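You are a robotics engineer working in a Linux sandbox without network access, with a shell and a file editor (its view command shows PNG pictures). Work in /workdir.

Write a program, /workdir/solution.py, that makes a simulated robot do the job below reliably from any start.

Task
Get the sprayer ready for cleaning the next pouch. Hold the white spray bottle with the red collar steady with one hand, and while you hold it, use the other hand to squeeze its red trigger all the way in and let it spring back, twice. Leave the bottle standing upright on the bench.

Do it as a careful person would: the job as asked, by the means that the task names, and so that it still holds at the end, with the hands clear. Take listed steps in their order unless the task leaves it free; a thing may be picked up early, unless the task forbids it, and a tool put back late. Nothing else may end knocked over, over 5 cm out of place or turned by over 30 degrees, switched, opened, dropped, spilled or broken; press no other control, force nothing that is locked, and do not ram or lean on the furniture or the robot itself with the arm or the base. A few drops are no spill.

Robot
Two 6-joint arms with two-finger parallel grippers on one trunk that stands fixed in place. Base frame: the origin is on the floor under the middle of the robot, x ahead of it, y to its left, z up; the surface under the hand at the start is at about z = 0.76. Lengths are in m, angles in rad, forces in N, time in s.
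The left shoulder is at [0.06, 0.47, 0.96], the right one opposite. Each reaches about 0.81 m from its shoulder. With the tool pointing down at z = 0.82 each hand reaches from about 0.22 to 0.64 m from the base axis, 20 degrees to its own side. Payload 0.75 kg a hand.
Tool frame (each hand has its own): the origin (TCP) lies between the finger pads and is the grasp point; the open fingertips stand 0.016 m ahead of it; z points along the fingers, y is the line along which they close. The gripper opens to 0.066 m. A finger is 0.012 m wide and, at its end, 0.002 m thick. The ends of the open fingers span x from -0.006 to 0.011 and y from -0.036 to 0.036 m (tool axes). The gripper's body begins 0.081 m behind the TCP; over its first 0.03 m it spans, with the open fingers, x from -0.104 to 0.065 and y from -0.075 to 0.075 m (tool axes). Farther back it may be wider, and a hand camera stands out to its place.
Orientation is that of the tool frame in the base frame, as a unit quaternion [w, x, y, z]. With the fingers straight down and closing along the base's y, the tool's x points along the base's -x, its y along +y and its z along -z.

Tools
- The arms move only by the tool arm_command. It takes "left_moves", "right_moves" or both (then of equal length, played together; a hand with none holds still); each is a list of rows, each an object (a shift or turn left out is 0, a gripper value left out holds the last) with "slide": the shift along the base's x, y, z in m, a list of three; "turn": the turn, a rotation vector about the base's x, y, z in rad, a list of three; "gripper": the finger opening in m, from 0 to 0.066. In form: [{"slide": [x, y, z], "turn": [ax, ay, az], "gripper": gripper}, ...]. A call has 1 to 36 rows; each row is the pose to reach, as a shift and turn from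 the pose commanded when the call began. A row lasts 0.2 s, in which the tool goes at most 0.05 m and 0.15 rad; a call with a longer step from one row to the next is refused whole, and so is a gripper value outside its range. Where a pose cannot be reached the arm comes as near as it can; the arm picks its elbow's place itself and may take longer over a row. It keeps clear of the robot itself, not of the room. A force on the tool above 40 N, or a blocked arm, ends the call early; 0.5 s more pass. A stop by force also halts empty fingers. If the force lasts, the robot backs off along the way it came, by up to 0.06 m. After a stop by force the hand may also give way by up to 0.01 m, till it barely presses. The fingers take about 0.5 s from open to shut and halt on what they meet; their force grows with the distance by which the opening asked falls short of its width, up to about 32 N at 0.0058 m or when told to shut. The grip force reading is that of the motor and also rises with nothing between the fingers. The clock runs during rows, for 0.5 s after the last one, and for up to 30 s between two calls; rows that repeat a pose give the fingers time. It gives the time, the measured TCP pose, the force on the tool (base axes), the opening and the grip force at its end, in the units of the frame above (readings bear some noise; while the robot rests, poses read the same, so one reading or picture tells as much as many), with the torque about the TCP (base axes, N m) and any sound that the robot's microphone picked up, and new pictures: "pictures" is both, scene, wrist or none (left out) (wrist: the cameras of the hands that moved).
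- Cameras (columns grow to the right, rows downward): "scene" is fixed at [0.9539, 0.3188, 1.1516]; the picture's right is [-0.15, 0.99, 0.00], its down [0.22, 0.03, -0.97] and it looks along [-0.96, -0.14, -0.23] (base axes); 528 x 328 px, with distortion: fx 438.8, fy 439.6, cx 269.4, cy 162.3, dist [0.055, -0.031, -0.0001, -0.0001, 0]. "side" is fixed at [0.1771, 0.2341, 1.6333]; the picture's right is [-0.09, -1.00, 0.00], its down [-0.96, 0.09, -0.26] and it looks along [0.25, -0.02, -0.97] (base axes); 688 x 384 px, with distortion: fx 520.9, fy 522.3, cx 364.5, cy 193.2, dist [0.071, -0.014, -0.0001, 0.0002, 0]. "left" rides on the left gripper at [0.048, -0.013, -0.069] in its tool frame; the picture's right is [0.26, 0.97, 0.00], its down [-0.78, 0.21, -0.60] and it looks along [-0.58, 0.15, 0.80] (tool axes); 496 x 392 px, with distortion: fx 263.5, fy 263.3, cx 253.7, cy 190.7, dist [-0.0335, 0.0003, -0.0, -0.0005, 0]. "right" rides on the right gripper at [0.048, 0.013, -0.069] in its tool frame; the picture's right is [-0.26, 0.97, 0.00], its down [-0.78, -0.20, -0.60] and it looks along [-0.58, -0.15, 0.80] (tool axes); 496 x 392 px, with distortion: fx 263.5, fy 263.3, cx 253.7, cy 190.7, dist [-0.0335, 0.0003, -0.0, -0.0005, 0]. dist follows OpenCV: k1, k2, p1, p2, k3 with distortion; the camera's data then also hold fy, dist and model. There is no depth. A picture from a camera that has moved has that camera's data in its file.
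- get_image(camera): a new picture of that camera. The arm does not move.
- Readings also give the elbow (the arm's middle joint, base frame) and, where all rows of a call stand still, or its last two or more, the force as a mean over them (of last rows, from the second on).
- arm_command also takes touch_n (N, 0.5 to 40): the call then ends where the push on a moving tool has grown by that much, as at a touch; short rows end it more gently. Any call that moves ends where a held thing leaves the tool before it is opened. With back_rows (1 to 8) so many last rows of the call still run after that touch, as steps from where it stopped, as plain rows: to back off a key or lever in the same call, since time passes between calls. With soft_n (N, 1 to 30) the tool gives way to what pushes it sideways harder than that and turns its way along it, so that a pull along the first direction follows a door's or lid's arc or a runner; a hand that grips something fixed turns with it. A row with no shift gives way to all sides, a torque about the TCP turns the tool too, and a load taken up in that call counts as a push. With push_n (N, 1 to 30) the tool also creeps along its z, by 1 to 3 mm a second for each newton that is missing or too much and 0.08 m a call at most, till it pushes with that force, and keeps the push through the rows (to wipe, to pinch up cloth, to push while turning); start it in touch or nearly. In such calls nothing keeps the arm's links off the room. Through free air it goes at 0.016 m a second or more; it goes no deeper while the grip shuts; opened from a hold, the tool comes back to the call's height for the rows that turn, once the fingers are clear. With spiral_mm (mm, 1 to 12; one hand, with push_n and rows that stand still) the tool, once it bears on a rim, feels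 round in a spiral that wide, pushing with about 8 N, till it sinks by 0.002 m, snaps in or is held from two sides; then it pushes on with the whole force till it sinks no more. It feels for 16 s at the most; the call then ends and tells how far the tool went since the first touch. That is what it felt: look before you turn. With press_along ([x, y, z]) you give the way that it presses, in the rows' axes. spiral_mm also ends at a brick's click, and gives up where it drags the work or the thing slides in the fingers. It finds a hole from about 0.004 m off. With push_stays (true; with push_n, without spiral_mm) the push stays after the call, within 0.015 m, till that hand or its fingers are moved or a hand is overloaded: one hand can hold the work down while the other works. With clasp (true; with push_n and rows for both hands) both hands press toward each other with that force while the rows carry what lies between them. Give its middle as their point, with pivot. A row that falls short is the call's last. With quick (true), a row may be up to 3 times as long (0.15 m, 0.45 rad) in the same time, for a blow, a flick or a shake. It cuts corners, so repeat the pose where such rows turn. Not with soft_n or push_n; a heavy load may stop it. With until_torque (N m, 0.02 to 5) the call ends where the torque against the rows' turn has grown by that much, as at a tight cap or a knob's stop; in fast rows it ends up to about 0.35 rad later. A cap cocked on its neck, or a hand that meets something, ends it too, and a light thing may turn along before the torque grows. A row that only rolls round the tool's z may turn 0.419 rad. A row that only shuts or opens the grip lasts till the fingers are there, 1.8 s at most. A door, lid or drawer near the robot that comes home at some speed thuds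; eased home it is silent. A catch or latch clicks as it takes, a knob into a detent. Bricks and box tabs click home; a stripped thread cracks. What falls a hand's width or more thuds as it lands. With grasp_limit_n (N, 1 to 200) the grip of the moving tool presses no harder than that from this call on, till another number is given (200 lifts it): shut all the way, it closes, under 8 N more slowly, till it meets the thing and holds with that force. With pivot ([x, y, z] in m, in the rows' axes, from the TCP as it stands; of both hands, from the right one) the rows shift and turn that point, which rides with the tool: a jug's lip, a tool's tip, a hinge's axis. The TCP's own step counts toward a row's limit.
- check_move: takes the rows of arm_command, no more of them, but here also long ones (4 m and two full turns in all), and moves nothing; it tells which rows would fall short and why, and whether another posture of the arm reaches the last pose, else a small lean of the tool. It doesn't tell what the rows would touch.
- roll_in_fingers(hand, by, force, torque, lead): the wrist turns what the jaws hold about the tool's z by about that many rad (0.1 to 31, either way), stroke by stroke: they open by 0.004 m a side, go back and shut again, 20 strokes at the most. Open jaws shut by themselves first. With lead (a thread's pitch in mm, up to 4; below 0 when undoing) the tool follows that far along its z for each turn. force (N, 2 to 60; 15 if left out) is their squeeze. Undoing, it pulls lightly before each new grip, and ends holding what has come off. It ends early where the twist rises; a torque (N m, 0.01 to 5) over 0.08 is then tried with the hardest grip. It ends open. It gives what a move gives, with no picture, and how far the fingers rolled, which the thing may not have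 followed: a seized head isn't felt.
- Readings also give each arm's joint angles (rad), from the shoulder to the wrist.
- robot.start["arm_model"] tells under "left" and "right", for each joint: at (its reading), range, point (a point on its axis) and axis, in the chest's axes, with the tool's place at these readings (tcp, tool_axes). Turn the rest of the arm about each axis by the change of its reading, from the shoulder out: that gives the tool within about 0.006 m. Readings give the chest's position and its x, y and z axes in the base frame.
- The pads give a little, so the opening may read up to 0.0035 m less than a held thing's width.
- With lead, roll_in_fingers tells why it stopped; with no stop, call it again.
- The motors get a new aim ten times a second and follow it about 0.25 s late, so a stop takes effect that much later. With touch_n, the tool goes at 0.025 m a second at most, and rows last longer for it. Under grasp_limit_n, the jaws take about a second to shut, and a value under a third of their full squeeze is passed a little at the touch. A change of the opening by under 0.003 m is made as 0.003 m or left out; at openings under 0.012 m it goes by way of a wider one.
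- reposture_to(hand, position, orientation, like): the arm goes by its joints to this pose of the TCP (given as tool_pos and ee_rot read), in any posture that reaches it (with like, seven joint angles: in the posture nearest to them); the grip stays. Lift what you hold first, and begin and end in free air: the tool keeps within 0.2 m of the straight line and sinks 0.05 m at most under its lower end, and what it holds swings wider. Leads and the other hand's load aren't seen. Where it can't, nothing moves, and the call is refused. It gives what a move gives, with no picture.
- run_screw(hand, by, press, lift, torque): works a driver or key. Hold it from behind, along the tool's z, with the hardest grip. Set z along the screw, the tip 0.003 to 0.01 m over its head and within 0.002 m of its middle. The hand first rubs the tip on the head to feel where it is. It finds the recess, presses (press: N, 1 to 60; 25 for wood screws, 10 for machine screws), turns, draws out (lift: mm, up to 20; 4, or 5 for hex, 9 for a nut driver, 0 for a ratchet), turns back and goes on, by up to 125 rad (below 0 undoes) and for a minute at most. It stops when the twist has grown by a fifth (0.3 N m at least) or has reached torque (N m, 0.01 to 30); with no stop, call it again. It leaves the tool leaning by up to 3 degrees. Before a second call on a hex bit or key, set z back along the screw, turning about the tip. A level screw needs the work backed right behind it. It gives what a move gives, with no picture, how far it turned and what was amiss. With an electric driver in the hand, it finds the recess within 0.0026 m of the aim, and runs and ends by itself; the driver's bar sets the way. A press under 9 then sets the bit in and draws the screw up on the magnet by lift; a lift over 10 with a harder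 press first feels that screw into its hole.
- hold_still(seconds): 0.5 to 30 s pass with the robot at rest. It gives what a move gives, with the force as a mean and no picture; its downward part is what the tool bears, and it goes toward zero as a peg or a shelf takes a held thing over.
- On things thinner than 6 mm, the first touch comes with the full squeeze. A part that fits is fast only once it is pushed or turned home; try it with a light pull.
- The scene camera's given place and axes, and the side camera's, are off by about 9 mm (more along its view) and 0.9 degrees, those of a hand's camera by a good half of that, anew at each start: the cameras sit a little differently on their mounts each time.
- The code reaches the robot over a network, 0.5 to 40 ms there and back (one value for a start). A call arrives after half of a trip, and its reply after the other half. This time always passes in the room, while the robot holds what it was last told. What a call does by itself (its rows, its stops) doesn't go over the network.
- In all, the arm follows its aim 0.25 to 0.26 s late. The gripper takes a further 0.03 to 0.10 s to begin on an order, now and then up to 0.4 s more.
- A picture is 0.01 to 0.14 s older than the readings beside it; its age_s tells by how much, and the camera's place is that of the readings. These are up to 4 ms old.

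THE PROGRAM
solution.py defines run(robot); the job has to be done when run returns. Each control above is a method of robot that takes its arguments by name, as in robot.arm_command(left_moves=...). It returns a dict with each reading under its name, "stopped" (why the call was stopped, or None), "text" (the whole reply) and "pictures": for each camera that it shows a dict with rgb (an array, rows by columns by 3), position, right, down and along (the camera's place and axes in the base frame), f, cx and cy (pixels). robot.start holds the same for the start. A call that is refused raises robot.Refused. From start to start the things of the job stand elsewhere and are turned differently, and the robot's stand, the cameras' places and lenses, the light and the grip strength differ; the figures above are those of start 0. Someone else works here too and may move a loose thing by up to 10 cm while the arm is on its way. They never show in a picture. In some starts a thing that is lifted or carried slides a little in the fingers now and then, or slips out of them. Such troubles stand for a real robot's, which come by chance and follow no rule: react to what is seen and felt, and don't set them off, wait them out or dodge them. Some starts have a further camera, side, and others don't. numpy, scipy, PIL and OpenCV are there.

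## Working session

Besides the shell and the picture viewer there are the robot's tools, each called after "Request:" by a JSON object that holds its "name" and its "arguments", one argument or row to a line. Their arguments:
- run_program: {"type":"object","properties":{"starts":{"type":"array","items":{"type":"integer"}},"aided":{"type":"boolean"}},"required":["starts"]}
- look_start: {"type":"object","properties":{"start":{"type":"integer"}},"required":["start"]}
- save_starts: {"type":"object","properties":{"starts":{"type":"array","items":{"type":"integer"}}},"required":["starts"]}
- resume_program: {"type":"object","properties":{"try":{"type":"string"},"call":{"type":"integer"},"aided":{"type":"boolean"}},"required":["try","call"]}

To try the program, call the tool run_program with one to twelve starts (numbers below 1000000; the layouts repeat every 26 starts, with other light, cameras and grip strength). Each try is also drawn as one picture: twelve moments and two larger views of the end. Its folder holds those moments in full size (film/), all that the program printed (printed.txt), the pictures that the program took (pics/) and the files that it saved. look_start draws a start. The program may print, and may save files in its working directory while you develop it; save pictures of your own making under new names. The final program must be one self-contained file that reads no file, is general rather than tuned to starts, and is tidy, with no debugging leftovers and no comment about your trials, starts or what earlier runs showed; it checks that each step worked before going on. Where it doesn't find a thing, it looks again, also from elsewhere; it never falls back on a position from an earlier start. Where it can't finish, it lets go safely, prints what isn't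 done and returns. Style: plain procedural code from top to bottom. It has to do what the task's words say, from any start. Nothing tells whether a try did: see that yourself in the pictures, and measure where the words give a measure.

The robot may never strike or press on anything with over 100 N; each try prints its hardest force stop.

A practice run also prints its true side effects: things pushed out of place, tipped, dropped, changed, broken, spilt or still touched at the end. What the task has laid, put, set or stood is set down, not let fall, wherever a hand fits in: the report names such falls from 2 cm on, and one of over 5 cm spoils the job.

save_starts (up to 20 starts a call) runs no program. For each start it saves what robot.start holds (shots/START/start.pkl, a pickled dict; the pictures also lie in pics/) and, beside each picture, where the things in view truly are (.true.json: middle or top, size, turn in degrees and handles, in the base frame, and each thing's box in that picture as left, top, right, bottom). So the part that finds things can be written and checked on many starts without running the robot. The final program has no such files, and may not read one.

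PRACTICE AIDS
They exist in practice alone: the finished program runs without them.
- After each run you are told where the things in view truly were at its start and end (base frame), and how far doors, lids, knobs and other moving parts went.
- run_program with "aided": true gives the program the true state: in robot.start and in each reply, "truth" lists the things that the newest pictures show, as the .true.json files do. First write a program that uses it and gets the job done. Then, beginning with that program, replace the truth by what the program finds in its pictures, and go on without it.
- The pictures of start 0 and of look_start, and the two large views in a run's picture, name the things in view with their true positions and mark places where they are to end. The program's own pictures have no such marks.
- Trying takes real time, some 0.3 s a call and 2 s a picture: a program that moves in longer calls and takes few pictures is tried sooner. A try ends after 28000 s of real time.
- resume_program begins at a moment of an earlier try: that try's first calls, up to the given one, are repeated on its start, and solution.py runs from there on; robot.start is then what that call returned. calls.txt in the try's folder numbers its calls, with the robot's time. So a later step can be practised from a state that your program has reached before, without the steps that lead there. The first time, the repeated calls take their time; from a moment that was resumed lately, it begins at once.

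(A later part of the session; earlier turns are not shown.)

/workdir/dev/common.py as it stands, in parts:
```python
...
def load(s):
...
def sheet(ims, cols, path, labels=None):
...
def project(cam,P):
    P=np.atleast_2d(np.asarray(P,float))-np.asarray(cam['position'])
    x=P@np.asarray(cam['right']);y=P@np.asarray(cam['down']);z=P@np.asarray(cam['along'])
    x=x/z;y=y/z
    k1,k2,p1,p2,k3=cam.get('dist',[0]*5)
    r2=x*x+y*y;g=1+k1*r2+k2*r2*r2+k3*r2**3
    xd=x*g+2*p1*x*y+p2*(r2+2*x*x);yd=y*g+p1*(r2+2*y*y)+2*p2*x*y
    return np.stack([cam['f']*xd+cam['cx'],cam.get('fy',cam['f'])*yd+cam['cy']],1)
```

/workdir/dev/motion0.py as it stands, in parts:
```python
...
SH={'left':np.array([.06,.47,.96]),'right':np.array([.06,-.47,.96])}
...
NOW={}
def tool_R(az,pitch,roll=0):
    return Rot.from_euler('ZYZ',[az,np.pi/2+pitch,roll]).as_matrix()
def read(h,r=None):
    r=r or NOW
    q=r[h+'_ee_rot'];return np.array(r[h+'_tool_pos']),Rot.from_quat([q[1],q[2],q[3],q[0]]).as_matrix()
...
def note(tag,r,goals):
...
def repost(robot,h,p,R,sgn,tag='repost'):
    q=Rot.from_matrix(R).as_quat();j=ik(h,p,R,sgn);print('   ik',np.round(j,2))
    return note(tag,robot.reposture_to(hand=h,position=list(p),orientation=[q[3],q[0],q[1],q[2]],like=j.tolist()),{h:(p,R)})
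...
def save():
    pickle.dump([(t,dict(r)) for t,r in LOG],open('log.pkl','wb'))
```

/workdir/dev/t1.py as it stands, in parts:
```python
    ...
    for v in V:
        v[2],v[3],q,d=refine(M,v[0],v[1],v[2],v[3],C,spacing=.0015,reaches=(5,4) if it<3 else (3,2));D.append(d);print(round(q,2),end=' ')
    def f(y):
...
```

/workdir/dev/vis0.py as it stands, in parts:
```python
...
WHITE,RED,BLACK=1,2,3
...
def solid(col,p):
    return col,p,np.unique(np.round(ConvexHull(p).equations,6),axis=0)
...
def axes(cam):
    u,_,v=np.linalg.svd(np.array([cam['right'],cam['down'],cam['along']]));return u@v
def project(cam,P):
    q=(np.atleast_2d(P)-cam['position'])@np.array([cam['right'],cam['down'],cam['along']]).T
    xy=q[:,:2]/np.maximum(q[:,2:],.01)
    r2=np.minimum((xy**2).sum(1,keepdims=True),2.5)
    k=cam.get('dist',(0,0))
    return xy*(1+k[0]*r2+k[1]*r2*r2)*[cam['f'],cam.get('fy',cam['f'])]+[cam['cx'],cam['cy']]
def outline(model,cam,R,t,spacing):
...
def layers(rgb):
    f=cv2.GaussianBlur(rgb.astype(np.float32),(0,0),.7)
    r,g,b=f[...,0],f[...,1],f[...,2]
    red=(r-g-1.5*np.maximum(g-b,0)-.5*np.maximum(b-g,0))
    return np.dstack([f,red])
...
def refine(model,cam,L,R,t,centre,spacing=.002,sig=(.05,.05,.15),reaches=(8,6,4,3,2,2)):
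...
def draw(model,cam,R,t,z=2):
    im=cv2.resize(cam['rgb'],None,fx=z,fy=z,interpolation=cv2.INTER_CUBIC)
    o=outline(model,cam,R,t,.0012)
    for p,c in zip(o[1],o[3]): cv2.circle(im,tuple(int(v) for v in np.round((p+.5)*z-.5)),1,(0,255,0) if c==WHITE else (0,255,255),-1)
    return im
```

View /tmp/a.png

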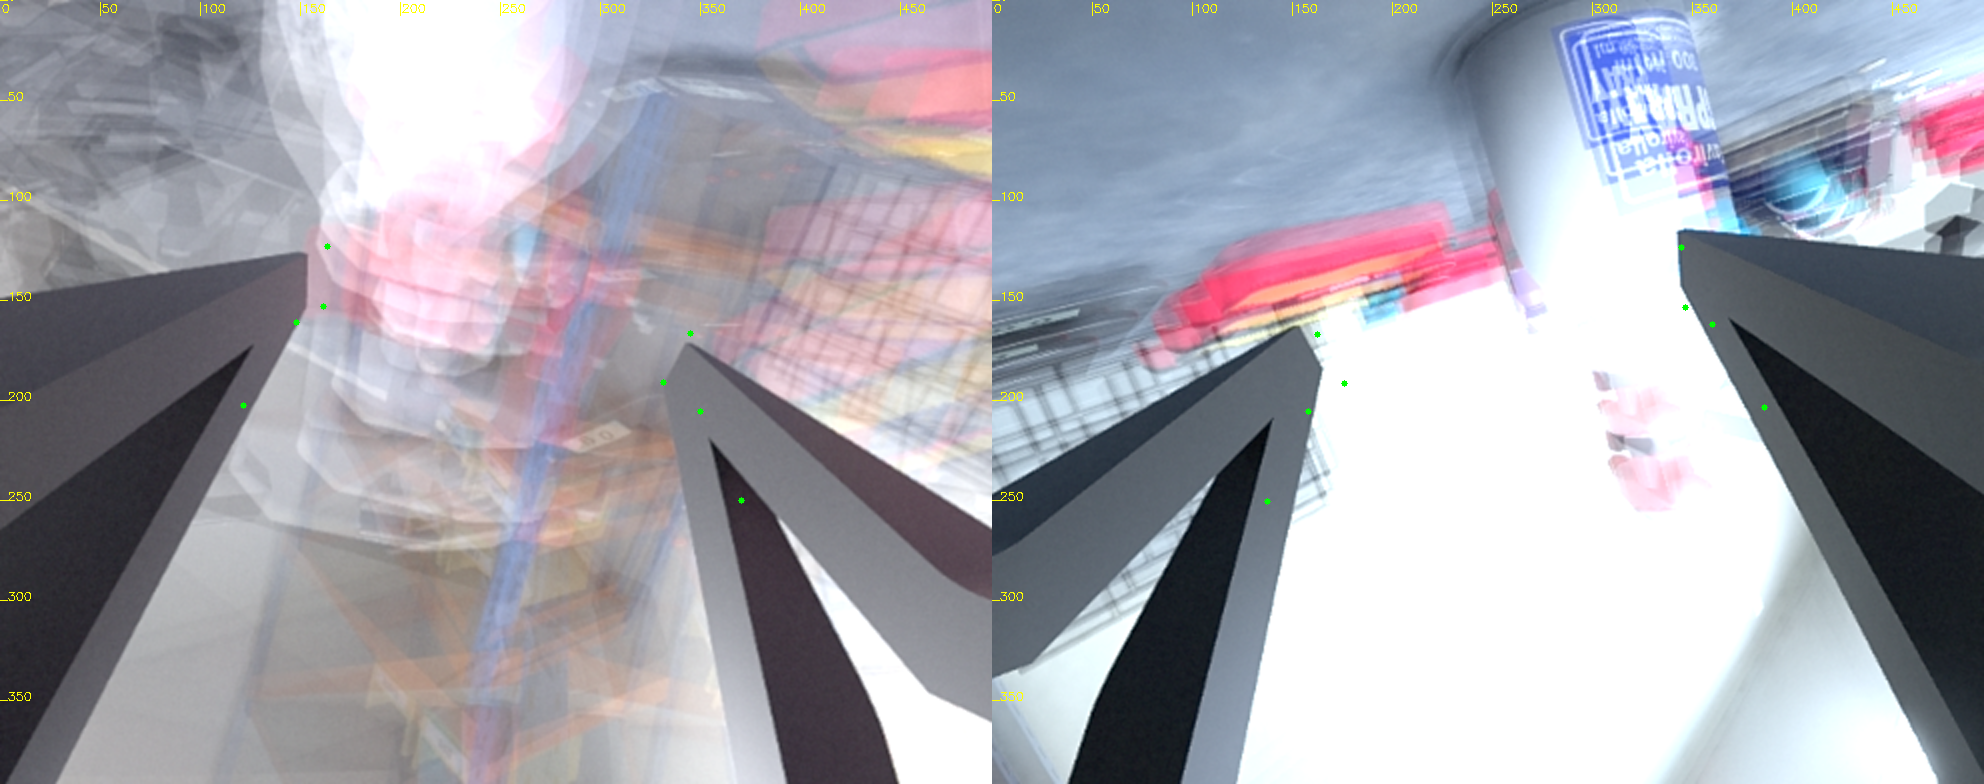

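```bash
cd /workdir/dev; cat > t3.py <<'E'
from common import sheet,load
from vis0 import *
from motion0 import read
import pickle
from scipy.optimize import least_squares
L=pickle.load(open('../runs/004_start4/log.pkl','rb'))
def fv(x):
    xl,xh,bl,bh,by,oy,ox=x
    return np.array([[xl,34,16],[xh,34,16],[xl,35.6,16],[xh,35.6,16],[bl,by,-25],[bh,by,-25],[bl,oy,-25],[bh,oy,-25]])/1000
r=L[2][1];cam=r['pictures']['left'];p,R=read('left',r)
obs=[(-1,1,1,(153.5,127)),(-1,0,0,(153.5,153.5)),(-1,0,4,(28,391)),(-1,3,7,(0,147)),(-1,1,5,(0,206)),(1,1,1,(343,172)),(1,0,0,(332,191)),(1,0,4,(372,391)),(1,3,7,(495,264)),(1,1,5,(470,286))]
x0=np.array([-5.5,5.5,-15,20,34,48,20.])
def f(y):
    o=list((y[:7]-x0)/[1,1,20,20,5,20,20])+list(y[7:]/3)
    for s,a,b,uv in obs:
        A,B=project(cam,(fv(y[:7])[[a,b]]*[1,s,1]+y[7:]/1000)@R.T+p)
        if a==b:o+=list(A-uv)
        else: d=(B-A)/np.linalg.norm(B-A);e=uv-A;o.append(d[0]*e[1]-d[1]*e[0])
    return o
s=least_squares(f,np.r_[x0,0,0,0]);print(np.round(s.x,1),np.round(s.fun,1));x=s.x[:7]
def FM(x): return [solid(BLACK,fv(x)*[1,s,1]) for s in(-1,1)]
V=[];M=FM(x)
g=np.arange(-.009,.0091,.001);G=np.stack(np.meshgrid(g,g,g),-1).reshape(-1,3)
for st in range(40):
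    d=load(st)[0]
    for h in('left','right'):
        cam=d['pictures'][h];p,R=read(h,d)
        X,uv,n=outline(M,cam,R,p,.002)[:3]
        lg=cv2.GaussianBlur(np.log(cam['rgb'].astype(np.float32).mean(2)+10),(0,0),1.5)
        gy,gx=np.gradient(lg);m=np.hypot(gx,gy)+.02;gr=np.pad(np.dstack([gx/m,gy/m]),((1,1),(1,1),(0,0)))
        U=project(cam,(X[None]+G[:,None]).reshape(-1,3)@R.T+p).round().astype(int).reshape(len(G),-1,2)+1
        sc=(np.maximum((gr[U[...,1].clip(0,393),U[...,0].clip(0,497)]*n).sum(2),0)**2).mean(1)
        La=layers(cam['rgb'])
        R2,t2,q,_=refine(M,cam,La,R,p+R@G[sc.argmax()],np.zeros(3),.001,(.006,)*3,(4,3,2))
        V.append([cam,La,R2,t2,R,p,q])
print(np.round([v[6] for v in V],2))
V=[v for v in V if v[6]>.5]
for it in range(3):
    M=FM(x);D=[]
    for v in V:
        v[2],v[3],v[6],d=refine(M,v[0],v[1],v[4],v[3],np.zeros(3),.001,(.006,)*3,(4,3,2));D.append(d)
    def f(y):
        A=np.vstack([fv(y[:7])*[1,s,1] for s in(-1,1)]);out=[(y[:7]-x0)/20]
        for k,(v,(goal,n,w,own,idx,_)) in enumerate(zip(V,D)):
            d=y[7+6*k:][:6];X=A[8*own+idx[:,0].astype(int)]*(1-idx[:,2:])+A[8*own+idx[:,1].astype(int)]*idx[:,2:]
            r=((project(v[0],(X@Rot.from_rotvec(d[3:]/100).as_matrix().T+d[:3]/1000)@v[4].T+v[5])-goal)*n).sum(1)
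            out+=[np.sqrt(w)*np.sign(r)*np.sqrt(np.log1p(r*r)),d/[3,3,3,.5,.5,.5]]
        return np.concatenate(out)
    y0=np.concatenate([x]+[np.r_[v[4].T@(v[3]-v[5])*1000,Rot.from_matrix(v[4].T@v[2]).as_rotvec()*100] for v in V])
    s=least_squares(f,y0,max_nfev=6);x=s.x[:7];E=s.x[7:].reshape(-1,6)
    print(np.round(x,2),s.cost,np.round(E.mean(0),2),np.round(E.std(0),2),np.round(np.abs(E).max(0),2),np.mean([v[6] for v in V]))
E
time python3 t3.py
```

```text
[ -4.8   5.  -16.5  14.   36.5  52.   20.    0.8  -2.1  -3.9] [ 0.7 -0.5 -0.1 -0.3  0.5  0.2  0.   0.3 -0.7 -1.3  0.6 -0.1 -0.6 -1.1
 -1.1  0.5  1.2 -0.2 -0.2 -0.5  1.3 -1.   0.7  1.3]
[0.43 0.62 0.66 0.55 0.66 0.67 0.58 0.66 0.62 0.56 0.24 0.59 0.51 0.59
 0.61 0.6  0.61 0.64 0.47 0.6  0.59 0.62 0.51 0.62 0.46 0.59 0.38 0.46
 0.61 0.58 0.63 0.66 0.5  0.61 0.53 0.6  0.43 0.62 0.56 0.54 0.53 0.59
 0.64 0.61 0.55 0.61 0.41 0.63 0.68 0.65 0.6  0.61 0.58 0.64 0.69 0.59
 0.65 0.5  0.57 0.61 0.65 0.61 0.61 0.5  0.57 0.59 0.63 0.49 0.66 0.63
 0.55 0.62 0.41 0.62 0.57 0.55 0.63 0.66 0.58 0.56]
[ -2.96   7.3  -16.32  16.22  37.35  51.3   20.  ] 645.9220533633326 [0.   0.07 2.22 0.07 0.02 0.08] [3.93 3.09 4.93 0.47 0.49 0.5 ] [10.2   8.99 11.86  1.02  1.04  1.16] 0.6017584139167483
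[ -2.5    7.92 -15.91  17.02  37.45  51.02  20.  ] 723.2305012292204 [-0.    0.06  2.5   0.07  0.01 -0.03] [4.1  3.12 4.8  0.4  0.4  0.34] [10.78  8.76 11.86  1.13  1.01  0.74] 0.40886289344194765
[ -2.42   7.94 -16.07  16.95  37.54  51.07  20.  ] 686.1213031361555 [ 0.    0.06  2.6   0.07 -0.    0.03] [4.12 3.15 4.79 0.41 0.45 0.4 ] [10.81  9.33 12.07  1.1   1.02  0.99] 0.4768819492578608
real	1m4.934s
user	1m21.088s
sys	0m3.242s
```

```bash
cd /workdir/dev; python3 - <<'E'
s=open('t3.py').read()
s=s.replace("[[xl,34,16],[xh,34,16],[xl,35.6,16],[xh,35.6,16],[bl,by,-25],[bh,by,-25],[bl,oy,-25],[bh,oy,-25]]","[[xl,33.1,16],[xh,33.1,16],[xl,ox,16],[xh,ox,16],[bl,by,-40],[bh,by,-40],[bl,oy,-40],[bh,oy,-40]]")
s=s.replace("x0=np.array([-5.5,5.5,-15,20,34,48,20.])","x0=np.array([-2.5,7.5,-20,20,38,56,35.])")
s=s.replace("g=np.arange(-.009,.0091,.001)","g=np.arange(-.012,.0121,.0012)")
s=s.replace("refine(M,v[0],v[1],v[4],v[3],","refine(M,v[0],v[1],v[2],v[3],")
s+='''
M=FM(x);ims=[]
for v in V:
    v[2],v[3],v[6],d=refine(M,v[0],v[1],v[2],v[3],np.zeros(3),.001,(.006,)*3,(6,4,3,2))
E=np.array([axes(v[0])@(v[3]-v[5])*1000 for v in V]);print(E.mean(0),E.std(0),np.abs(E).max(0))
V.sort(key=lambda v:v[6])
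sheet([draw(M,v[0],v[2],v[3],1) for v in V[:4]+V[-2:]],3,'/tmp/a.png',[round(v[6],2) for v in V[:4]+V[-2:]])
'''
open('t3.py','w').write(s)
E
time python3 t3.py
```

```text
[ -2.3   7.2 -18.4  19.5  36.8  56.5  37.5  -0.4  -2.3  -6. ] [ 0.2 -0.3  0.1 -0.  -0.2  0.   0.1 -0.1 -0.8 -2.   0.8  0.  -0.4 -1.2
 -0.9  0.   1.  -0.2 -0.1 -0.4  1.3 -0.8  0.   1.3]
[0.68 0.74 0.61 0.63 0.77 0.6  0.65 0.73 0.69 0.61 0.48 0.71 0.62 0.6
 0.67 0.62 0.55 0.68 0.66 0.74 0.58 0.63 0.52 0.72 0.66 0.68 0.66 0.62
 0.72 0.6  0.63 0.68 0.62 0.56 0.6  0.7  0.57 0.66 0.73 0.66 0.74 0.52
 0.6  0.63 0.58 0.62 0.68 0.71 0.58 0.66 0.72 0.68 0.63 0.73 0.77 0.72
 0.73 0.55 0.7  0.67 0.7  0.71 0.7  0.75 0.59 0.57 0.7  0.73 0.62 0.75
 0.67 0.74 0.66 0.74 0.72 0.45 0.74 0.63 0.67 0.57]
[ -1.14   8.53 -19.88  20.79  37.94  56.64  35.84] 942.7635064410431 [-0.    0.17 -0.18  0.07  0.03  0.15] [4.24 2.95 5.22 0.5  0.57 0.54] [10.47  6.82 12.75  1.29  1.44  1.38] 0.6864174203196808
[ -1.13   8.79 -20.11  20.78  38.03  56.73  35.01] 847.6243872358582 [-0.    0.17 -0.22  0.06  0.01  0.14] [4.23 2.95 5.22 0.52 0.6  0.56] [10.47  6.81 12.77  1.35  1.39  1.32] 0.7697954626313815
[ -1.13   8.85 -20.15  20.75  38.05  56.83  34.85] 831.9080668297784 [-0.    0.17 -0.25  0.05  0.01  0.14] [4.23 2.95 5.23 0.51 0.6  0.56] [10.49  6.8  12.78  1.36  1.37  1.3 ] 0.7773806215875586
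[ 0.27618296  0.19451983 -0.15870033] [3.00024657 3.27999137 5.86388726] [ 7.45314991  8.44899635 16.36192932]
real	1m39.521s
user	1m56.908s
sys	0m6.264s
```

View /tmp/a.png

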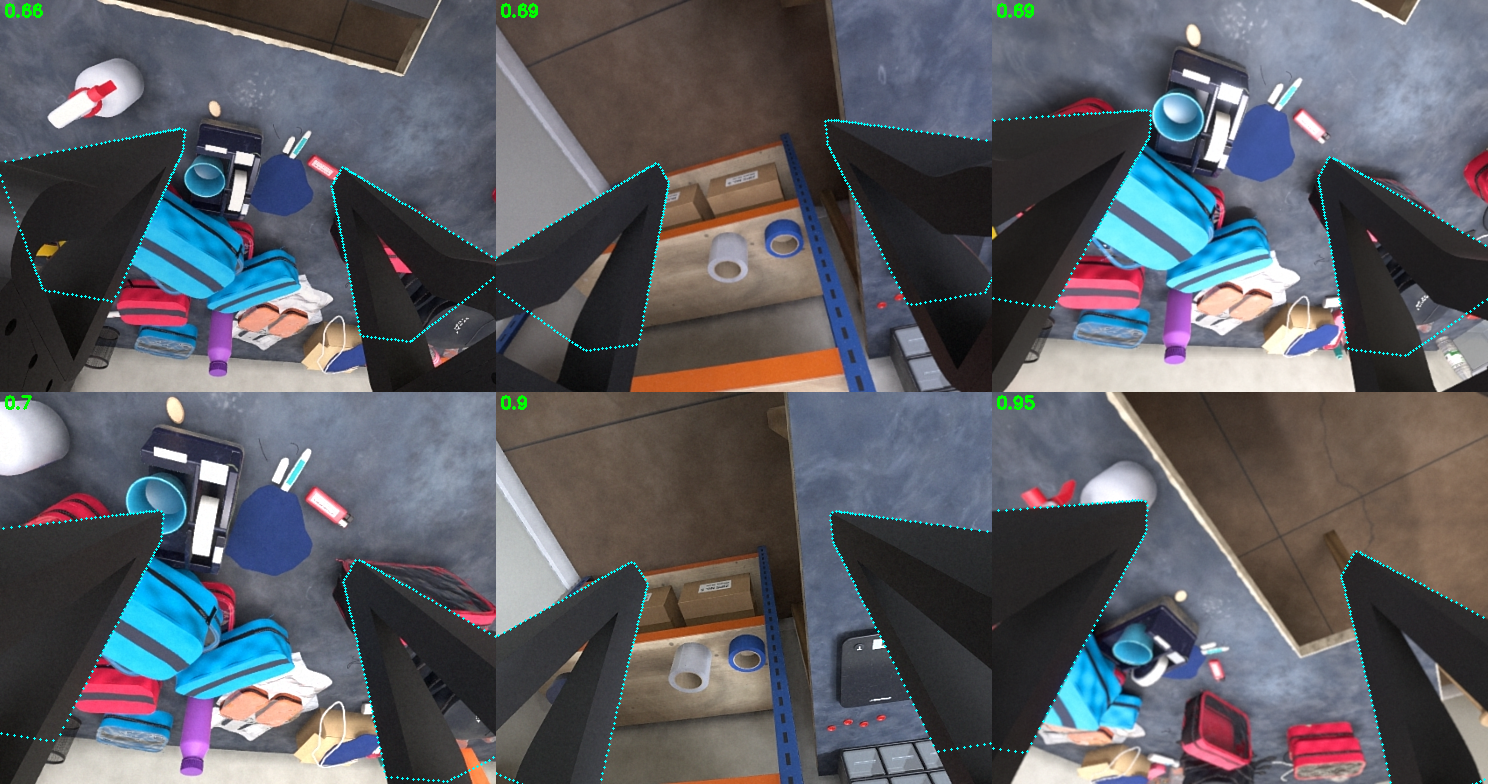

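```bash
cd /workdir/dev; cat > p1_vision.py <<'E'
"""Hold the spray bottle with one hand and pump its trigger twice with the other.

The arms' readings are centimetres off, so each hand is steered by its own camera: a solid
model of the bottle is fitted to the edges in the picture, relative to the fingers seen there.
A pose is a pair (position, rotation matrix). The bottle's frame has its origin in the middle
of its foot, x along the nozzle and z up.
"""
import cv2
import numpy as np
from scipy.spatial import ConvexHull
from scipy.spatial.transform import Rotation

BENCH_Z = 0.76
WHITE, RED, BLACK = 1, 2, 3
UP = np.array([0.0, 0.0, 1.0])
COLLAR = np.array([0.0, 0.0, 0.122])
TRIGGER_PIVOT = np.array([0.0345, 0.0, 0.158])


# ---------------------------------------------------------------- poses and shapes

def rotation(vector):
    return Rotation.from_rotvec(vector).as_matrix()


def rotation_vector(matrix):
    return Rotation.from_matrix(matrix).as_rotvec()


def place(pose, points):
    return np.asarray(points) @ pose[1].T + pose[0]


def heading(pose):
    return np.arctan2(pose[1][1, 0], pose[1][0, 0])


def wrapped(angle):
    return (angle + np.pi) % (2 * np.pi) - np.pi


def unit(vectors):
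    return vectors / (np.linalg.norm(vectors, axis=-1, keepdims=True) + 1e-12)


def solid(colour, corners_mm):
    """A convex part: its colour, corners and face planes."""
    corners = np.array(corners_mm) / 1000
    return colour, corners, np.unique(ConvexHull(corners).equations.round(6), axis=0)


def lathed(profile):
    """Corners of a round part, from (radius, height) pairs."""
    angles = np.arange(32) * np.pi / 16
    return [(r * np.cos(a), r * np.sin(a), z) for r, z in profile for a in angles]


def lofted(sections, roundness=1.0):
    """Corners of a part that runs along x, from (x, half width, bottom, top) sections."""
    angles = (np.arange(16) + 0.5) * np.pi / 8
    ring = np.c_[np.cos(angles), np.sin(angles)]
    ring = np.sign(ring) * np.abs(ring) ** roundness
    return [(x, half * c, (low + high + (high - low) * s) / 2)
            for x, half, low, high in sections for c, s in ring]


def blade(levels):
    """Corners of a piece of the trigger, from (height, back, front) levels."""
    return [(x, y, z) for z, back, front in levels for x in (back, front) for y in (-5.7, 5.7)]


def finger(side):
    """Corners of an open finger in the tool frame."""
    levels = [(16, (-1.1, 8.9), (33.1, 34.9)), (-68, (-29.7, 26.7), (40.5, 67.8))]
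    return [(x, side * y, z) for z, xs, ys in levels for x in xs for y in ys]


TRIGGER = [
    solid(RED, blade([(150.6, 31.4, 39.5), (134.5, 31.4, 37.8)])),
    solid(RED, blade([(134.5, 31.4, 37.8), (115.5, 40.2, 43.7)])),
]
BOTTLE = TRIGGER + [
    solid(WHITE, lathed([(30, 0), (33.3, 4.7), (33.5, 72), (32.1, 82.7), (27, 93.8), (13.8, 108.4)])),
    solid(WHITE, lathed([(13.8, 108.4), (12.5, 113.3)])),
    solid(RED, lathed([(16.4, 113.3), (16.7, 128), (15.7, 130.6)])),
    solid(WHITE, lathed([(11.6, 130.6), (10.7, 153.1)])),
    solid(WHITE, lofted([(-20.4, 8.1, 153.5, 167.3), (-11.4, 9.7, 150.4, 174.8),
                         (17.7, 9.4, 152.3, 176.8), (33.1, 9.3, 156.3, 174.3),
                         (39.8, 7.6, 158.7, 171.3)], 0.6)),
    solid(RED, lofted([(40.2, 6.7, 158.6, 172), (52.2, 6.7, 158.6, 172)])),
    solid(WHITE, lofted([(8.4, 5.5, 136.8, 147.8), (21.5, 5.1, 140, 150.2)])),
]
FINGERS = [solid(BLACK, finger(-1)), solid(BLACK, finger(1))]


# ---------------------------------------------------------------- fitting shapes to pictures

def camera_axes(camera):
    return np.array([camera["right"], camera["down"], camera["along"]])


def project(camera, points):
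    local = (points - camera["position"]) @ camera_axes(camera).T
    flat = local[..., :2] / np.maximum(local[..., 2:], 0.005)
    r2 = np.minimum((flat ** 2).sum(-1, keepdims=True), 2.5)
    k1, k2 = camera.get("dist", (0, 0))[:2]
    focal = [camera["f"], camera.get("fy", camera["f"])]
    return flat * (1 + k1 * r2 + k2 * r2 ** 2) * focal + [camera["cx"], camera["cy"]]


def sample(image, pixels):
    """Image values at a 2-D array of pixel positions; NaN outside the image."""
    pixels = np.clip(pixels, -9, 9999).astype(np.float32)
    return cv2.remap(image, pixels[..., 0], pixels[..., 1], cv2.INTER_LINEAR,
                     borderMode=cv2.BORDER_CONSTANT, borderValue=(np.nan,) * 4)


def with_layers(picture):
    """The picture with smoothed layers added: red, green, blue and redness."""
    smooth = cv2.GaussianBlur(np.asarray(picture["rgb"], np.float32), (0, 0), 0.7)
    r, g, b = cv2.split(smooth)
    redness = r - g - 1.5 * np.maximum(g - b, 0) - 0.5 * np.maximum(b - g, 0)
    return dict(picture, layers=np.dstack([smooth, redness]))


def is_red(layers):
    return np.clip((layers[..., 3] / (layers[..., 0] + 15) - 0.2) / 0.15, 0, 1)


def is_grey(layers):
    colour = layers[..., :3]
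    return np.clip((colour.min(-1) / (colour.max(-1) + 15) - 0.45) / 0.2, 0, 1)


def outline(model, camera, pose, spacing):
    """Points on the visible borders of a model's parts.

    Gives their places in the model, their pixels, their outward normals in the picture,
    the colours inside and outside of the border (0: the room) and the parts they belong to.
    """
    eye = (camera["position"] - pose[0]) @ pose[1]
    points, tangents, parts = [], [], []
    for index, (_, corners, _) in enumerate(model):
        local = (place(pose, corners) - camera["position"]) @ camera_axes(camera).T
        flat = local[:, :2] / np.maximum(local[:, 2:], 0.001)
        hull = cv2.convexHull(flat.astype(np.float32), returnPoints=False).ravel()
        ring = corners[np.r_[hull, hull[0]]]
        sides = np.diff(ring, axis=0)
        run = np.r_[0, np.linalg.norm(np.cross(sides, unit(ring[1:] - eye)), axis=1).cumsum()]
        steps = np.interp(np.arange(spacing / 2, run[-1] - 1e-6, spacing), run, np.arange(len(ring)))
        side = steps.astype(int)
        points.append(ring[side] + sides[side] * (steps - side)[:, None])
        tangents.append(sides[side])
        parts.append(np.full(len(side), index))
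    points, tangents, parts = map(np.concatenate, (points, tangents, parts))

    rays = points + 0.0004 * unit(np.cross(tangents, points - eye)) - eye
    nearest = np.full(len(points), np.inf)
    outside = np.zeros(len(points), int)
    for index, (colour, _, planes) in enumerate(model):
        slope = rays @ planes[:, :3].T + 1e-12
        crossing = -(planes[:, :3] @ eye + planes[:, 3]) / slope
        enter = np.where(slope < 0, crossing, 0).max(1)
        leave = np.where(slope > 0, crossing, np.inf).min(1)
        hit = (enter < leave) & (enter < nearest) & (parts != index)
        nearest[hit], outside[hit] = enter[hit], colour
    inside = np.array([part[0] for part in model])[parts]
    shown = ((nearest - 1) * np.linalg.norm(rays, axis=1) > -0.0008) & (outside != inside)

    pixels = project(camera, place(pose, points))
    along = unit(project(camera, place(pose, points + 0.001 * tangents)) - pixels)
    normals = along[:, ::-1] * [1, -1]
    return [values[shown] for values in (points, pixels, normals, inside, outside, parts)]


def nearest_edges(camera, pixels, normals, inside, outside, reach):
    """For outline points: the way to a fitting edge in pixels, its weight, and what is in view."""
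    steps = np.arange(-reach - 3, reach + 3.01, 0.5)
    strip = sample(camera["layers"], pixels[:, None] + steps[:, None] * normals[:, None])
    red = is_red(strip[:, :-12])
    jump = strip[:, 4:-8] - strip[:, 8:-4]
    contrast = np.linalg.norm(jump[..., :3], axis=2) / 1.7
    score = np.where((inside == RED)[:, None], jump[..., 3] * red,
                     np.where((outside == RED)[:, None], -jump[..., 3], contrast) * (1 - red))
    before, middle, after = score[:, :-2], score[:, 1:-1], score[:, 2:]
    peak = (middle >= before) & (middle > after) & (middle > 5)
    merit = np.where(peak, np.sqrt(np.clip(middle, 0, 80)), 0) * np.exp(-0.5 * (steps[7:-7] / reach) ** 2)
    best = np.arange(len(pixels)), merit.argmax(1)
    fine = 0.25 * (before - after)[best] / np.minimum((before - 2 * middle + after)[best], -1e-6)
    offset = np.where(peak[best], steps[7:-7][best[1]] + fine, 0)
    weight = np.where(peak[best], np.clip(middle[best] / 25, 0, 1), 0)
    return offset, weight, np.isfinite(score[:, score.shape[1] // 2])


def fit(model, camera, pose, centre, tilt_spread, reaches):
    """Pull a model's outline onto the picture's edges.

    Gives the pose and the share of the outline that lies on edges, red borders counting double.
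    """
    first_axes = pose[1]
    prior = np.diag(1 / np.square(np.r_[0.03, 0.03, 0.03, tilt_spread]))
    for reach in reaches:
        points, pixels, normals, inside, outside, _ = outline(model, camera, pose, 0.002)
        if len(points) < 40:
            return pose, 0.0
        offset, weight, in_view = nearest_edges(camera, pixels, normals, inside, outside, reach)
        edges = pixels + offset[:, None] * normals
        for _ in range(4):
            world, pivot = place(pose, points), place(pose, centre)
            pixels = project(camera, world)
            nudged = project(camera, world + 1e-5 * np.eye(3)[:, None])
            slope = ((nudged - pixels) * normals).sum(2).T / 1e-5
            jacobian = np.c_[slope, np.cross(world - pivot, slope)]
            miss = ((edges - pixels) * normals).sum(1)
            trust = weight / (1 + (miss / (0.35 * reach)) ** 2) ** 2 / 4
            drift = np.r_[0, 0, 0, rotation_vector(pose[1] @ first_axes.T)]
            step = np.linalg.solve(jacobian.T @ (jacobian * trust[:, None]) + prior,
                                   jacobian.T @ (trust * miss) - prior @ drift)
            axes = rotation(step[3:]) @ pose[1]
            pose = pivot + step[:3] - axes @ centre, axes
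    count = np.where(inside == RED, 2, 1)
    on_edge = np.sqrt(weight) * (np.abs(miss) < 1)
    return pose, (count * on_edge).sum() / max((count * in_view).sum(), 0.4 * count.sum())


def edge_maps(layers):
    """How well each pixel suits the border of a white or a red part, for 16 outward directions."""
    gx, gy = (cv2.Sobel(layers, cv2.CV_32F, dx, 1 - dx) / 4 for dx in (1, 0))
    square = gx ** 2 + gy ** 2
    contrast, red_contrast = np.sqrt(square[..., :3].mean(2)) + 0.01, np.sqrt(square[..., 3]) + 0.01
    grey = is_grey(layers) * np.clip(layers[..., 1] / 140, 0.4, 1)
    red = is_red(layers)
    maps = {WHITE: [], RED: []}
    for angle in np.arange(16) * np.pi / 8:
        c, s = float(np.cos(angle)), float(np.sin(angle))
        rise = gx * c + gy * s
        inward = round(2 * s), round(2 * c)
        white_border = ((rise[..., :3] ** 2).mean(2) / contrast ** 2) ** 3 * np.minimum(contrast / 30, 1)
        red_border = np.maximum(-rise[..., 3] / red_contrast, 0) ** 3 * np.minimum(red_contrast / 40, 1)
        for colour, border, fill in ((WHITE, white_border, grey), (RED, red_border, red)):
            value = np.nan_to_num(border * np.roll(fill, inward, (0, 1)), nan=0.2)
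            maps[colour].append(cv2.GaussianBlur(cv2.dilate(value, np.ones((3, 3))), (0, 0), 0.8))
    return maps


def search(camera, guess, span, turns, depths):
    """The best few bottle poses within `span` across the view, at the given turns and depths."""
    ray = place(guess, COLLAR) - camera["position"]
    distance, along = np.linalg.norm(ray), unit(ray)
    right = unit(np.cross(camera["down"], along))
    down = np.cross(along, right)
    pixel = 0.0015
    slack = int(span / pixel)
    half = slack + 85
    view = dict(position=camera["position"], right=right, down=down, along=along,
                f=distance / pixel, cx=half, cy=half)
    grid = np.arange(-half, half + 1) * pixel
    plane = camera["position"] + ray + grid[:, None, None] * down + grid[:, None] * right
    maps = edge_maps(sample(camera["layers"], project(camera, plane)))

    found = []
    for turn in turns:
        axes = rotation(turn * UP) @ guess[1]
        for depth in distance * np.asarray(depths):
            pose = camera["position"] + depth * along - axes @ COLLAR, axes
            _, pixels, normals, inside, _, _ = outline(BOTTLE, view, pose, 0.004)
            ways = np.round(np.arctan2(normals[:, 1], normals[:, 0]) * 8 / np.pi).astype(int) % 16
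            total, count = np.zeros((2 * slack + 1,) * 2, np.float32), 20
            for (x, y), way, colour in zip(pixels.round().astype(int), ways, inside):
                if max(abs(x - half), abs(y - half)) <= half - slack:
                    share = 2 if colour == RED else 1
                    total += share * maps[colour][way][y - slack:y + slack + 1, x - slack:x + slack + 1]
                    count += share
            _, score, _, (x, y) = cv2.minMaxLoc(total)
            aim = unit(ray + pixel * ((x - slack) * right + (y - slack) * down))
            found.append((score / count, (camera["position"] + depth * aim - axes @ COLLAR, axes)))
    found.sort(key=lambda entry: -entry[0])
    return [pose for _, pose in found[:3]]


def best_fit(camera, poses):
    distance = np.linalg.norm(place(poses[0], COLLAR) - camera["position"])
    if distance > 0.35:
        spread, reaches = (0.02, 0.02, 0.3), (3, 3, 2, 2)
    else:
        spread, reaches = (0.04, 0.04, 0.2), (10, 7, 5, 3, 2)
    return max((fit(BOTTLE, camera, pose, COLLAR, spread, reaches) for pose in poses),
               key=lambda result: result[1])


def find_anywhere(camera):
    """Try every place on the bench where red shows above white; gives the best pose and its match."""
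    xs, ys = np.arange(0.15, 0.75, 0.004), np.arange(-0.45, 0.55, 0.004)
    feet = np.stack(np.meshgrid(xs, ys, BENCH_Z), -1)[:, :, 0]

    def share(test, height, blur):
        values = test(sample(camera["layers"], project(camera, feet + height * UP)))
        return cv2.GaussianBlur(np.nan_to_num(values), (0, 0), blur)

    def is_white(layers):
        return is_grey(layers) * np.clip(layers[..., 1] / 200, 0, 1) ** 2

    promise = share(is_red, 0.122, 2) * share(is_white, 0.075, 2) * (0.3 + share(is_white, 0.16, 2))
    best = None, 0.0
    for _ in range(5):
        _, top, _, (column, row) = cv2.minMaxLoc(promise)
        if top < 0.002 or best[1] > 0.8:
            break
        cv2.circle(promise, (column, row), 12, 0, -1)
        guess = feet[row, column], np.eye(3)
        poses = search(camera, guess, 0.04, np.arange(18) * np.pi / 9, [1.0])
        best = max(best, best_fit(camera, poses), key=lambda result: result[1])
    return best


def find_fingers(camera, tool):
    """The tool's pose as its own camera shows it, from the open fingers, and the match."""
    points, pixels, normals = outline(FINGERS, camera, tool, 0.002)[:3]
    near_tip = points[:, 2] > -0.02
    points, normals = place(tool, points[near_tip]), normals[near_tip]
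    light = cv2.GaussianBlur(np.log(camera["layers"][..., :3].mean(2) + 10), (0, 0), 1.6)
    slope = np.dstack(np.gradient(light)[::-1])
    slope /= np.linalg.norm(slope, axis=2, keepdims=True) + 0.02
    across, deep = np.linspace(-0.011, 0.011, 21), np.linspace(-0.021, 0.021, 29)
    shifts = np.stack(np.meshgrid(across, across, deep), -1).reshape(-1, 3) @ camera_axes(camera)
    seen = np.nan_to_num(sample(slope, project(camera, points + shifts[:, None])))
    score = (np.maximum((seen * normals).sum(2), 0) ** 2).sum(1)
    start = tool[0] + shifts[score.argmax()], tool[1]
    return fit(FINGERS, camera, start, np.zeros(3), (0.005,) * 3, (5, 3, 2))

E
cat > t4.py <<'E'
import sys,time
from common import sheet,load
from p1_vision import *
def draw(model,cam,pose,z=1):
    im=cv2.resize(cam['rgb'],None,fx=z,fy=z,interpolation=cv2.INTER_CUBIC)
    if pose is None: return im
    o=outline(model,cam,pose,.003)
    for p,c in zip(o[1],o[3]): cv2.circle(im,tuple(int(v) for v in np.round((p+.5)*z-.5)),1,(0,255,0) if c==WHITE else (0,255,255),-1)
    return im
if __name__=='__main__':
  for s in range(int(sys.argv[1]),int(sys.argv[2])):
    d,th,_=load(s);b=th['spray bottle'];o=f'{s}'
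    for c in('scene','side'):
        if c not in d['pictures']: continue
        t=time.process_time();cam=with_layers(d['pictures'][c]);pose,q=find_anywhere(cam)
        if pose is None: o+=' none';continue
        o+=f" | {c} q {q:.2f} {np.round((place(pose,COLLAR)-[*b['centre'][:2],.882])*1000)} {np.degrees(wrapped(heading(pose)-np.radians(b['yaw']))):.0f} {time.process_time()-t:.1f}s"
    for h in('left','right'):
        q=d[h+'_ee_rot'];tool=np.array(d[h+'_tool_pos']),Rotation.from_quat(np.roll(q,-1)).as_matrix()
        o+=f" {find_fingers(with_layers(d['pictures'][h]),tool)[1]:.2f}"
    print(o)
E
export OPENBLAS_NUM_THREADS=1; time python3 t4.py 0 40
```

```text
0 | scene q 0.92 [-6. 16.  7.] -0 0.2s | side q 0.96 [-0.  2.  3.] -0 0.2s 0.88 0.95
1 | scene q 0.80 [-7.  4. 17.] -0 0.1s | side q 0.85 [7. 1. 2.] 0 0.1s 0.95 0.80
2 | scene q 0.90 [-7.  2. 12.] 0 0.2s | side q 0.97 [-0. -9.  9.] 0 0.2s 0.95 0.94
3 | scene q 0.81 [19. 12.  9.] 0 0.1s | side q 0.89 [-1. 11. -2.] 1 0.1s 0.89 0.92
4 | scene q 0.86 [-5. -5. 11.] -2 0.2s | side q 0.93 [-3. -5. -5.] -0 0.2s 0.92 0.86
5 | scene q 0.88 [ -2.  -2. -16.] -1 0.2s | side q 0.94 [ 5. -6. -5.] -1 0.1s 0.86 0.85
6 | scene q 0.94 [19.  5.  1.] 1 0.1s | side q 0.96 [  2.  -0. -12.] -0 0.1s 0.74 0.79
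7 | scene q 0.90 [-2. 22. -5.] -0 0.2s | side q 0.94 [ 1. -3.  2.] -1 0.1s 0.93 0.99
8 | scene q 0.76 [-36.   6.  16.] -1 0.7s | side q 0.95 [ 1. -5. -4.] -0 0.1s 0.80 0.62
9 | scene q 0.91 [ 9. -3.  1.] 1 0.2s | side q 0.97 [-8.  0. -6.] 1 0.1s 0.81 0.95
10 | scene q 0.94 [-11. -10.  -1.] 1 0.2s | side q 0.85 [ 8. 12. -4.] 1 0.1s 0.83 0.81
11 | scene q 0.86 [ -9. -14.  -3.] 1 0.2s | side q 0.86 [5. 2. 9.] 0 0.1s 0.88 0.90
12 | scene q 0.77 [-1. 12. 11.] -1 0.7s | side q 0.88 [ 8. -7. -9.] -1 0.2s 0.84 0.95
13 | scene q 0.76 [21.  5.  4.] -1 0.6s | side q 0.90 [3. 1. 9.] -0 0.1s 0.91 0.77
14 | scene q 0.85 [-8.  7. -3.] -1 0.2s | side q 0.80 [-2. -3. 11.] -0 0.1s 0.91 0.82
15 | scene q 0.93 [-19.  -2.   7.] -1 0.2s | side q 0.89 [ -4. -10.   3.] -0 0.1s 0.69 0.91
16 | scene q 0.86 [ -3.   5. -16.] 0 0.2s | side q 0.84 [ 6. -5. -5.] -1 0.1s 0.65 0.90
17 | scene q 0.68 [ 6. -7. -3.] 3 0.5s | side q 0.94 [ 4. -1. 12.] 0 0.1s 0.85 0.92
18 | scene q 0.87 [-10. -24.  -8.] -2 0.1s | side q 0.90 [-14.   7.  -1.] 0 0.1s 0.86 0.97
19 | scene q 0.93 [-10. -11. -13.] -1 0.1s | side q 0.94 [2. 2. 5.] -0 0.1s 0.95 0.92
20 | scene q 0.66 [ -6.  -3. -18.] -0 0.6s | side q 0.94 [-2. -3.  5.] -1 0.1s 0.77 0.88
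21 | scene q 0.81 [ -0.  -9. -14.] -0 0.2s | side q 0.95 [ -1. -11.   5.] -1 0.1s 0.90 0.96
22 | scene q 0.67 [-1. -2. 10.] 2 0.7s | side q 0.86 [-1.  4. -5.] 0 0.2s 0.85 0.86
23 | scene q 0.91 [ -3. -24.  -5.] 1 0.2s | side q 0.96 [-5.  4. 10.] 1 0.2s 0.69 0.99
24 | scene q 0.81 [-3.  8. 10.] -1 0.2s | side q 0.89 [-3.  1. -5.] -0 0.2s 0.95 0.92
25 | scene q 0.69 [ 9. -1. -4.] 5 0.7s | side q 0.97 [ 8.  5. -1.] -0 0.2s 0.86 0.97
26 | scene q 0.91 [-15.  -3.  -2.] -1 0.2s | side q 0.95 [5. 3. 8.] -1 0.2s 0.83 0.96
27 | scene q 0.96 [-7. -2. -9.] -1 0.2s | side q 0.67 [-10.  -3.   9.] -0 0.7s 0.99 0.95
28 | scene q 0.82 [0. 3. 3.] -2 0.1s | side q 0.90 [ 9.  2. 10.] -0 0.1s 0.94 0.84
29 | scene q 0.76 [ 7. -4.  1.] 1 0.7s | side q 0.84 [ 2. -0. -9.] 0 0.1s 0.67 0.93
30 | scene q 0.94 [-9. -8. 12.] -0 0.2s | side q 0.82 [  9. -10.   6.] 1 0.1s 0.85 0.89
31 | scene q 0.89 [13. 15.  8.] 0 0.2s | side q 0.97 [ 8. 11. -4.] 0 0.1s 0.86 0.89
32 | scene q 0.84 [12. 15. -3.] -2 0.1s | side q 0.90 [ 5. 14.  7.] 1 0.1s 0.72 0.89
33 | scene q 0.90 [-4. 12. -4.] 0 0.2s | side q 0.93 [4. 1. 2.] -0 0.1s 0.99 0.94
34 | scene q 0.80 [21.  7.  3.] 1 0.2s | side q 0.95 [7. 3. 0.] 0 0.1s 0.85 0.99
35 | scene q 0.94 [-27.  -8.  -5.] 2 0.2s | side q 0.98 [3. 1. 6.] 1 0.1s 0.89 0.95
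36 | scene q 0.94 [ 2. 11. -8.] -1 0.2s | side q 0.74 [-3.  1.  6.] 1 0.7s 0.80 0.96
37 | scene q 0.92 [-7. -7.  4.] -0 0.2s | side q 0.91 [1. 1. 3.] 0 0.2s 0.86 0.73
38 | scene q 0.86 [ 15. -12. -13.] -0 0.2s | side q 0.91 [-1. -6.  2.] -0 0.2s 0.89 0.92
39 | scene q 0.90 [-2. 12. 15.] 2 0.2s | side q 0.95 [12.  7. -3.] -0 0.2s 0.95 0.80
real	0m27.343s
user	0m26.364s
sys	0m1.153s
```

```bash
cd /workdir; cat dev/motion0.py > solution.py; cat >> solution.py <<'E'
def run(robot):
    NOW.update(robot.start)
    b=[t for t in robot.start['truth'] if t['name']=='spray bottle'][0]
    B=np.array(b['centre']);S=B.copy();S[2]=0.9
    az={h:np.arctan2(*(B-SH[h])[1::-1]) for h in SH}
    def P(h,back,side,up,pitch=10): 
        a=az[h];return S-back*np.array([np.cos(a),np.sin(a),0])+side*np.array([-np.sin(a),np.cos(a),0])+[0,0,up],tool_R(a,np.radians(pitch))
    CMD={}
    for h in SH:
        CMD[h]=P(h,.10,0,.08);r=repost(robot,h,*CMD[h],-1);r['cmd']=dict(CMD)
    def step(*a,pic='none'):
        args={}
        for h in SH:
            p,R=P(h,*a);dp=p-CMD[h][0];dr=Rot.from_matrix(R@CMD[h][1].T).as_rotvec();n=int(max(np.linalg.norm(dp)/.0201,np.linalg.norm(dr)/.1))+1
            args[h+'_moves']=[{'slide':(dp*min(1,i/n)).tolist(),'turn':(dr*min(1,i/n)).tolist()} for i in range(1,n+2)];CMD[h]=p,R
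        r=robot.arm_command(**args,pictures=pic);r['cmd']=dict(CMD);note(str(a),r,CMD)
    step(.10,0,0.02)
    for t in (1,3):
        r=robot.hold_still(seconds=t);r['cmd']=dict(CMD);note('still',r,CMD)
    for z in (.025,.03,.035,.04,.05,.045,.04,.035,.03,.02,.01): step(.10,0,z)
    for y in (0,.005,.01,.015,.025,.02,.015,.01,.005,0,-.01,-.025,0): step(.10,y,0.01,pic='wrist')
    for x in (.095,.09,.08,.07,.075,.08,.09,.10): step(x,0,.01,pic='wrist')
    save()
E
```

```text
(no output)
```

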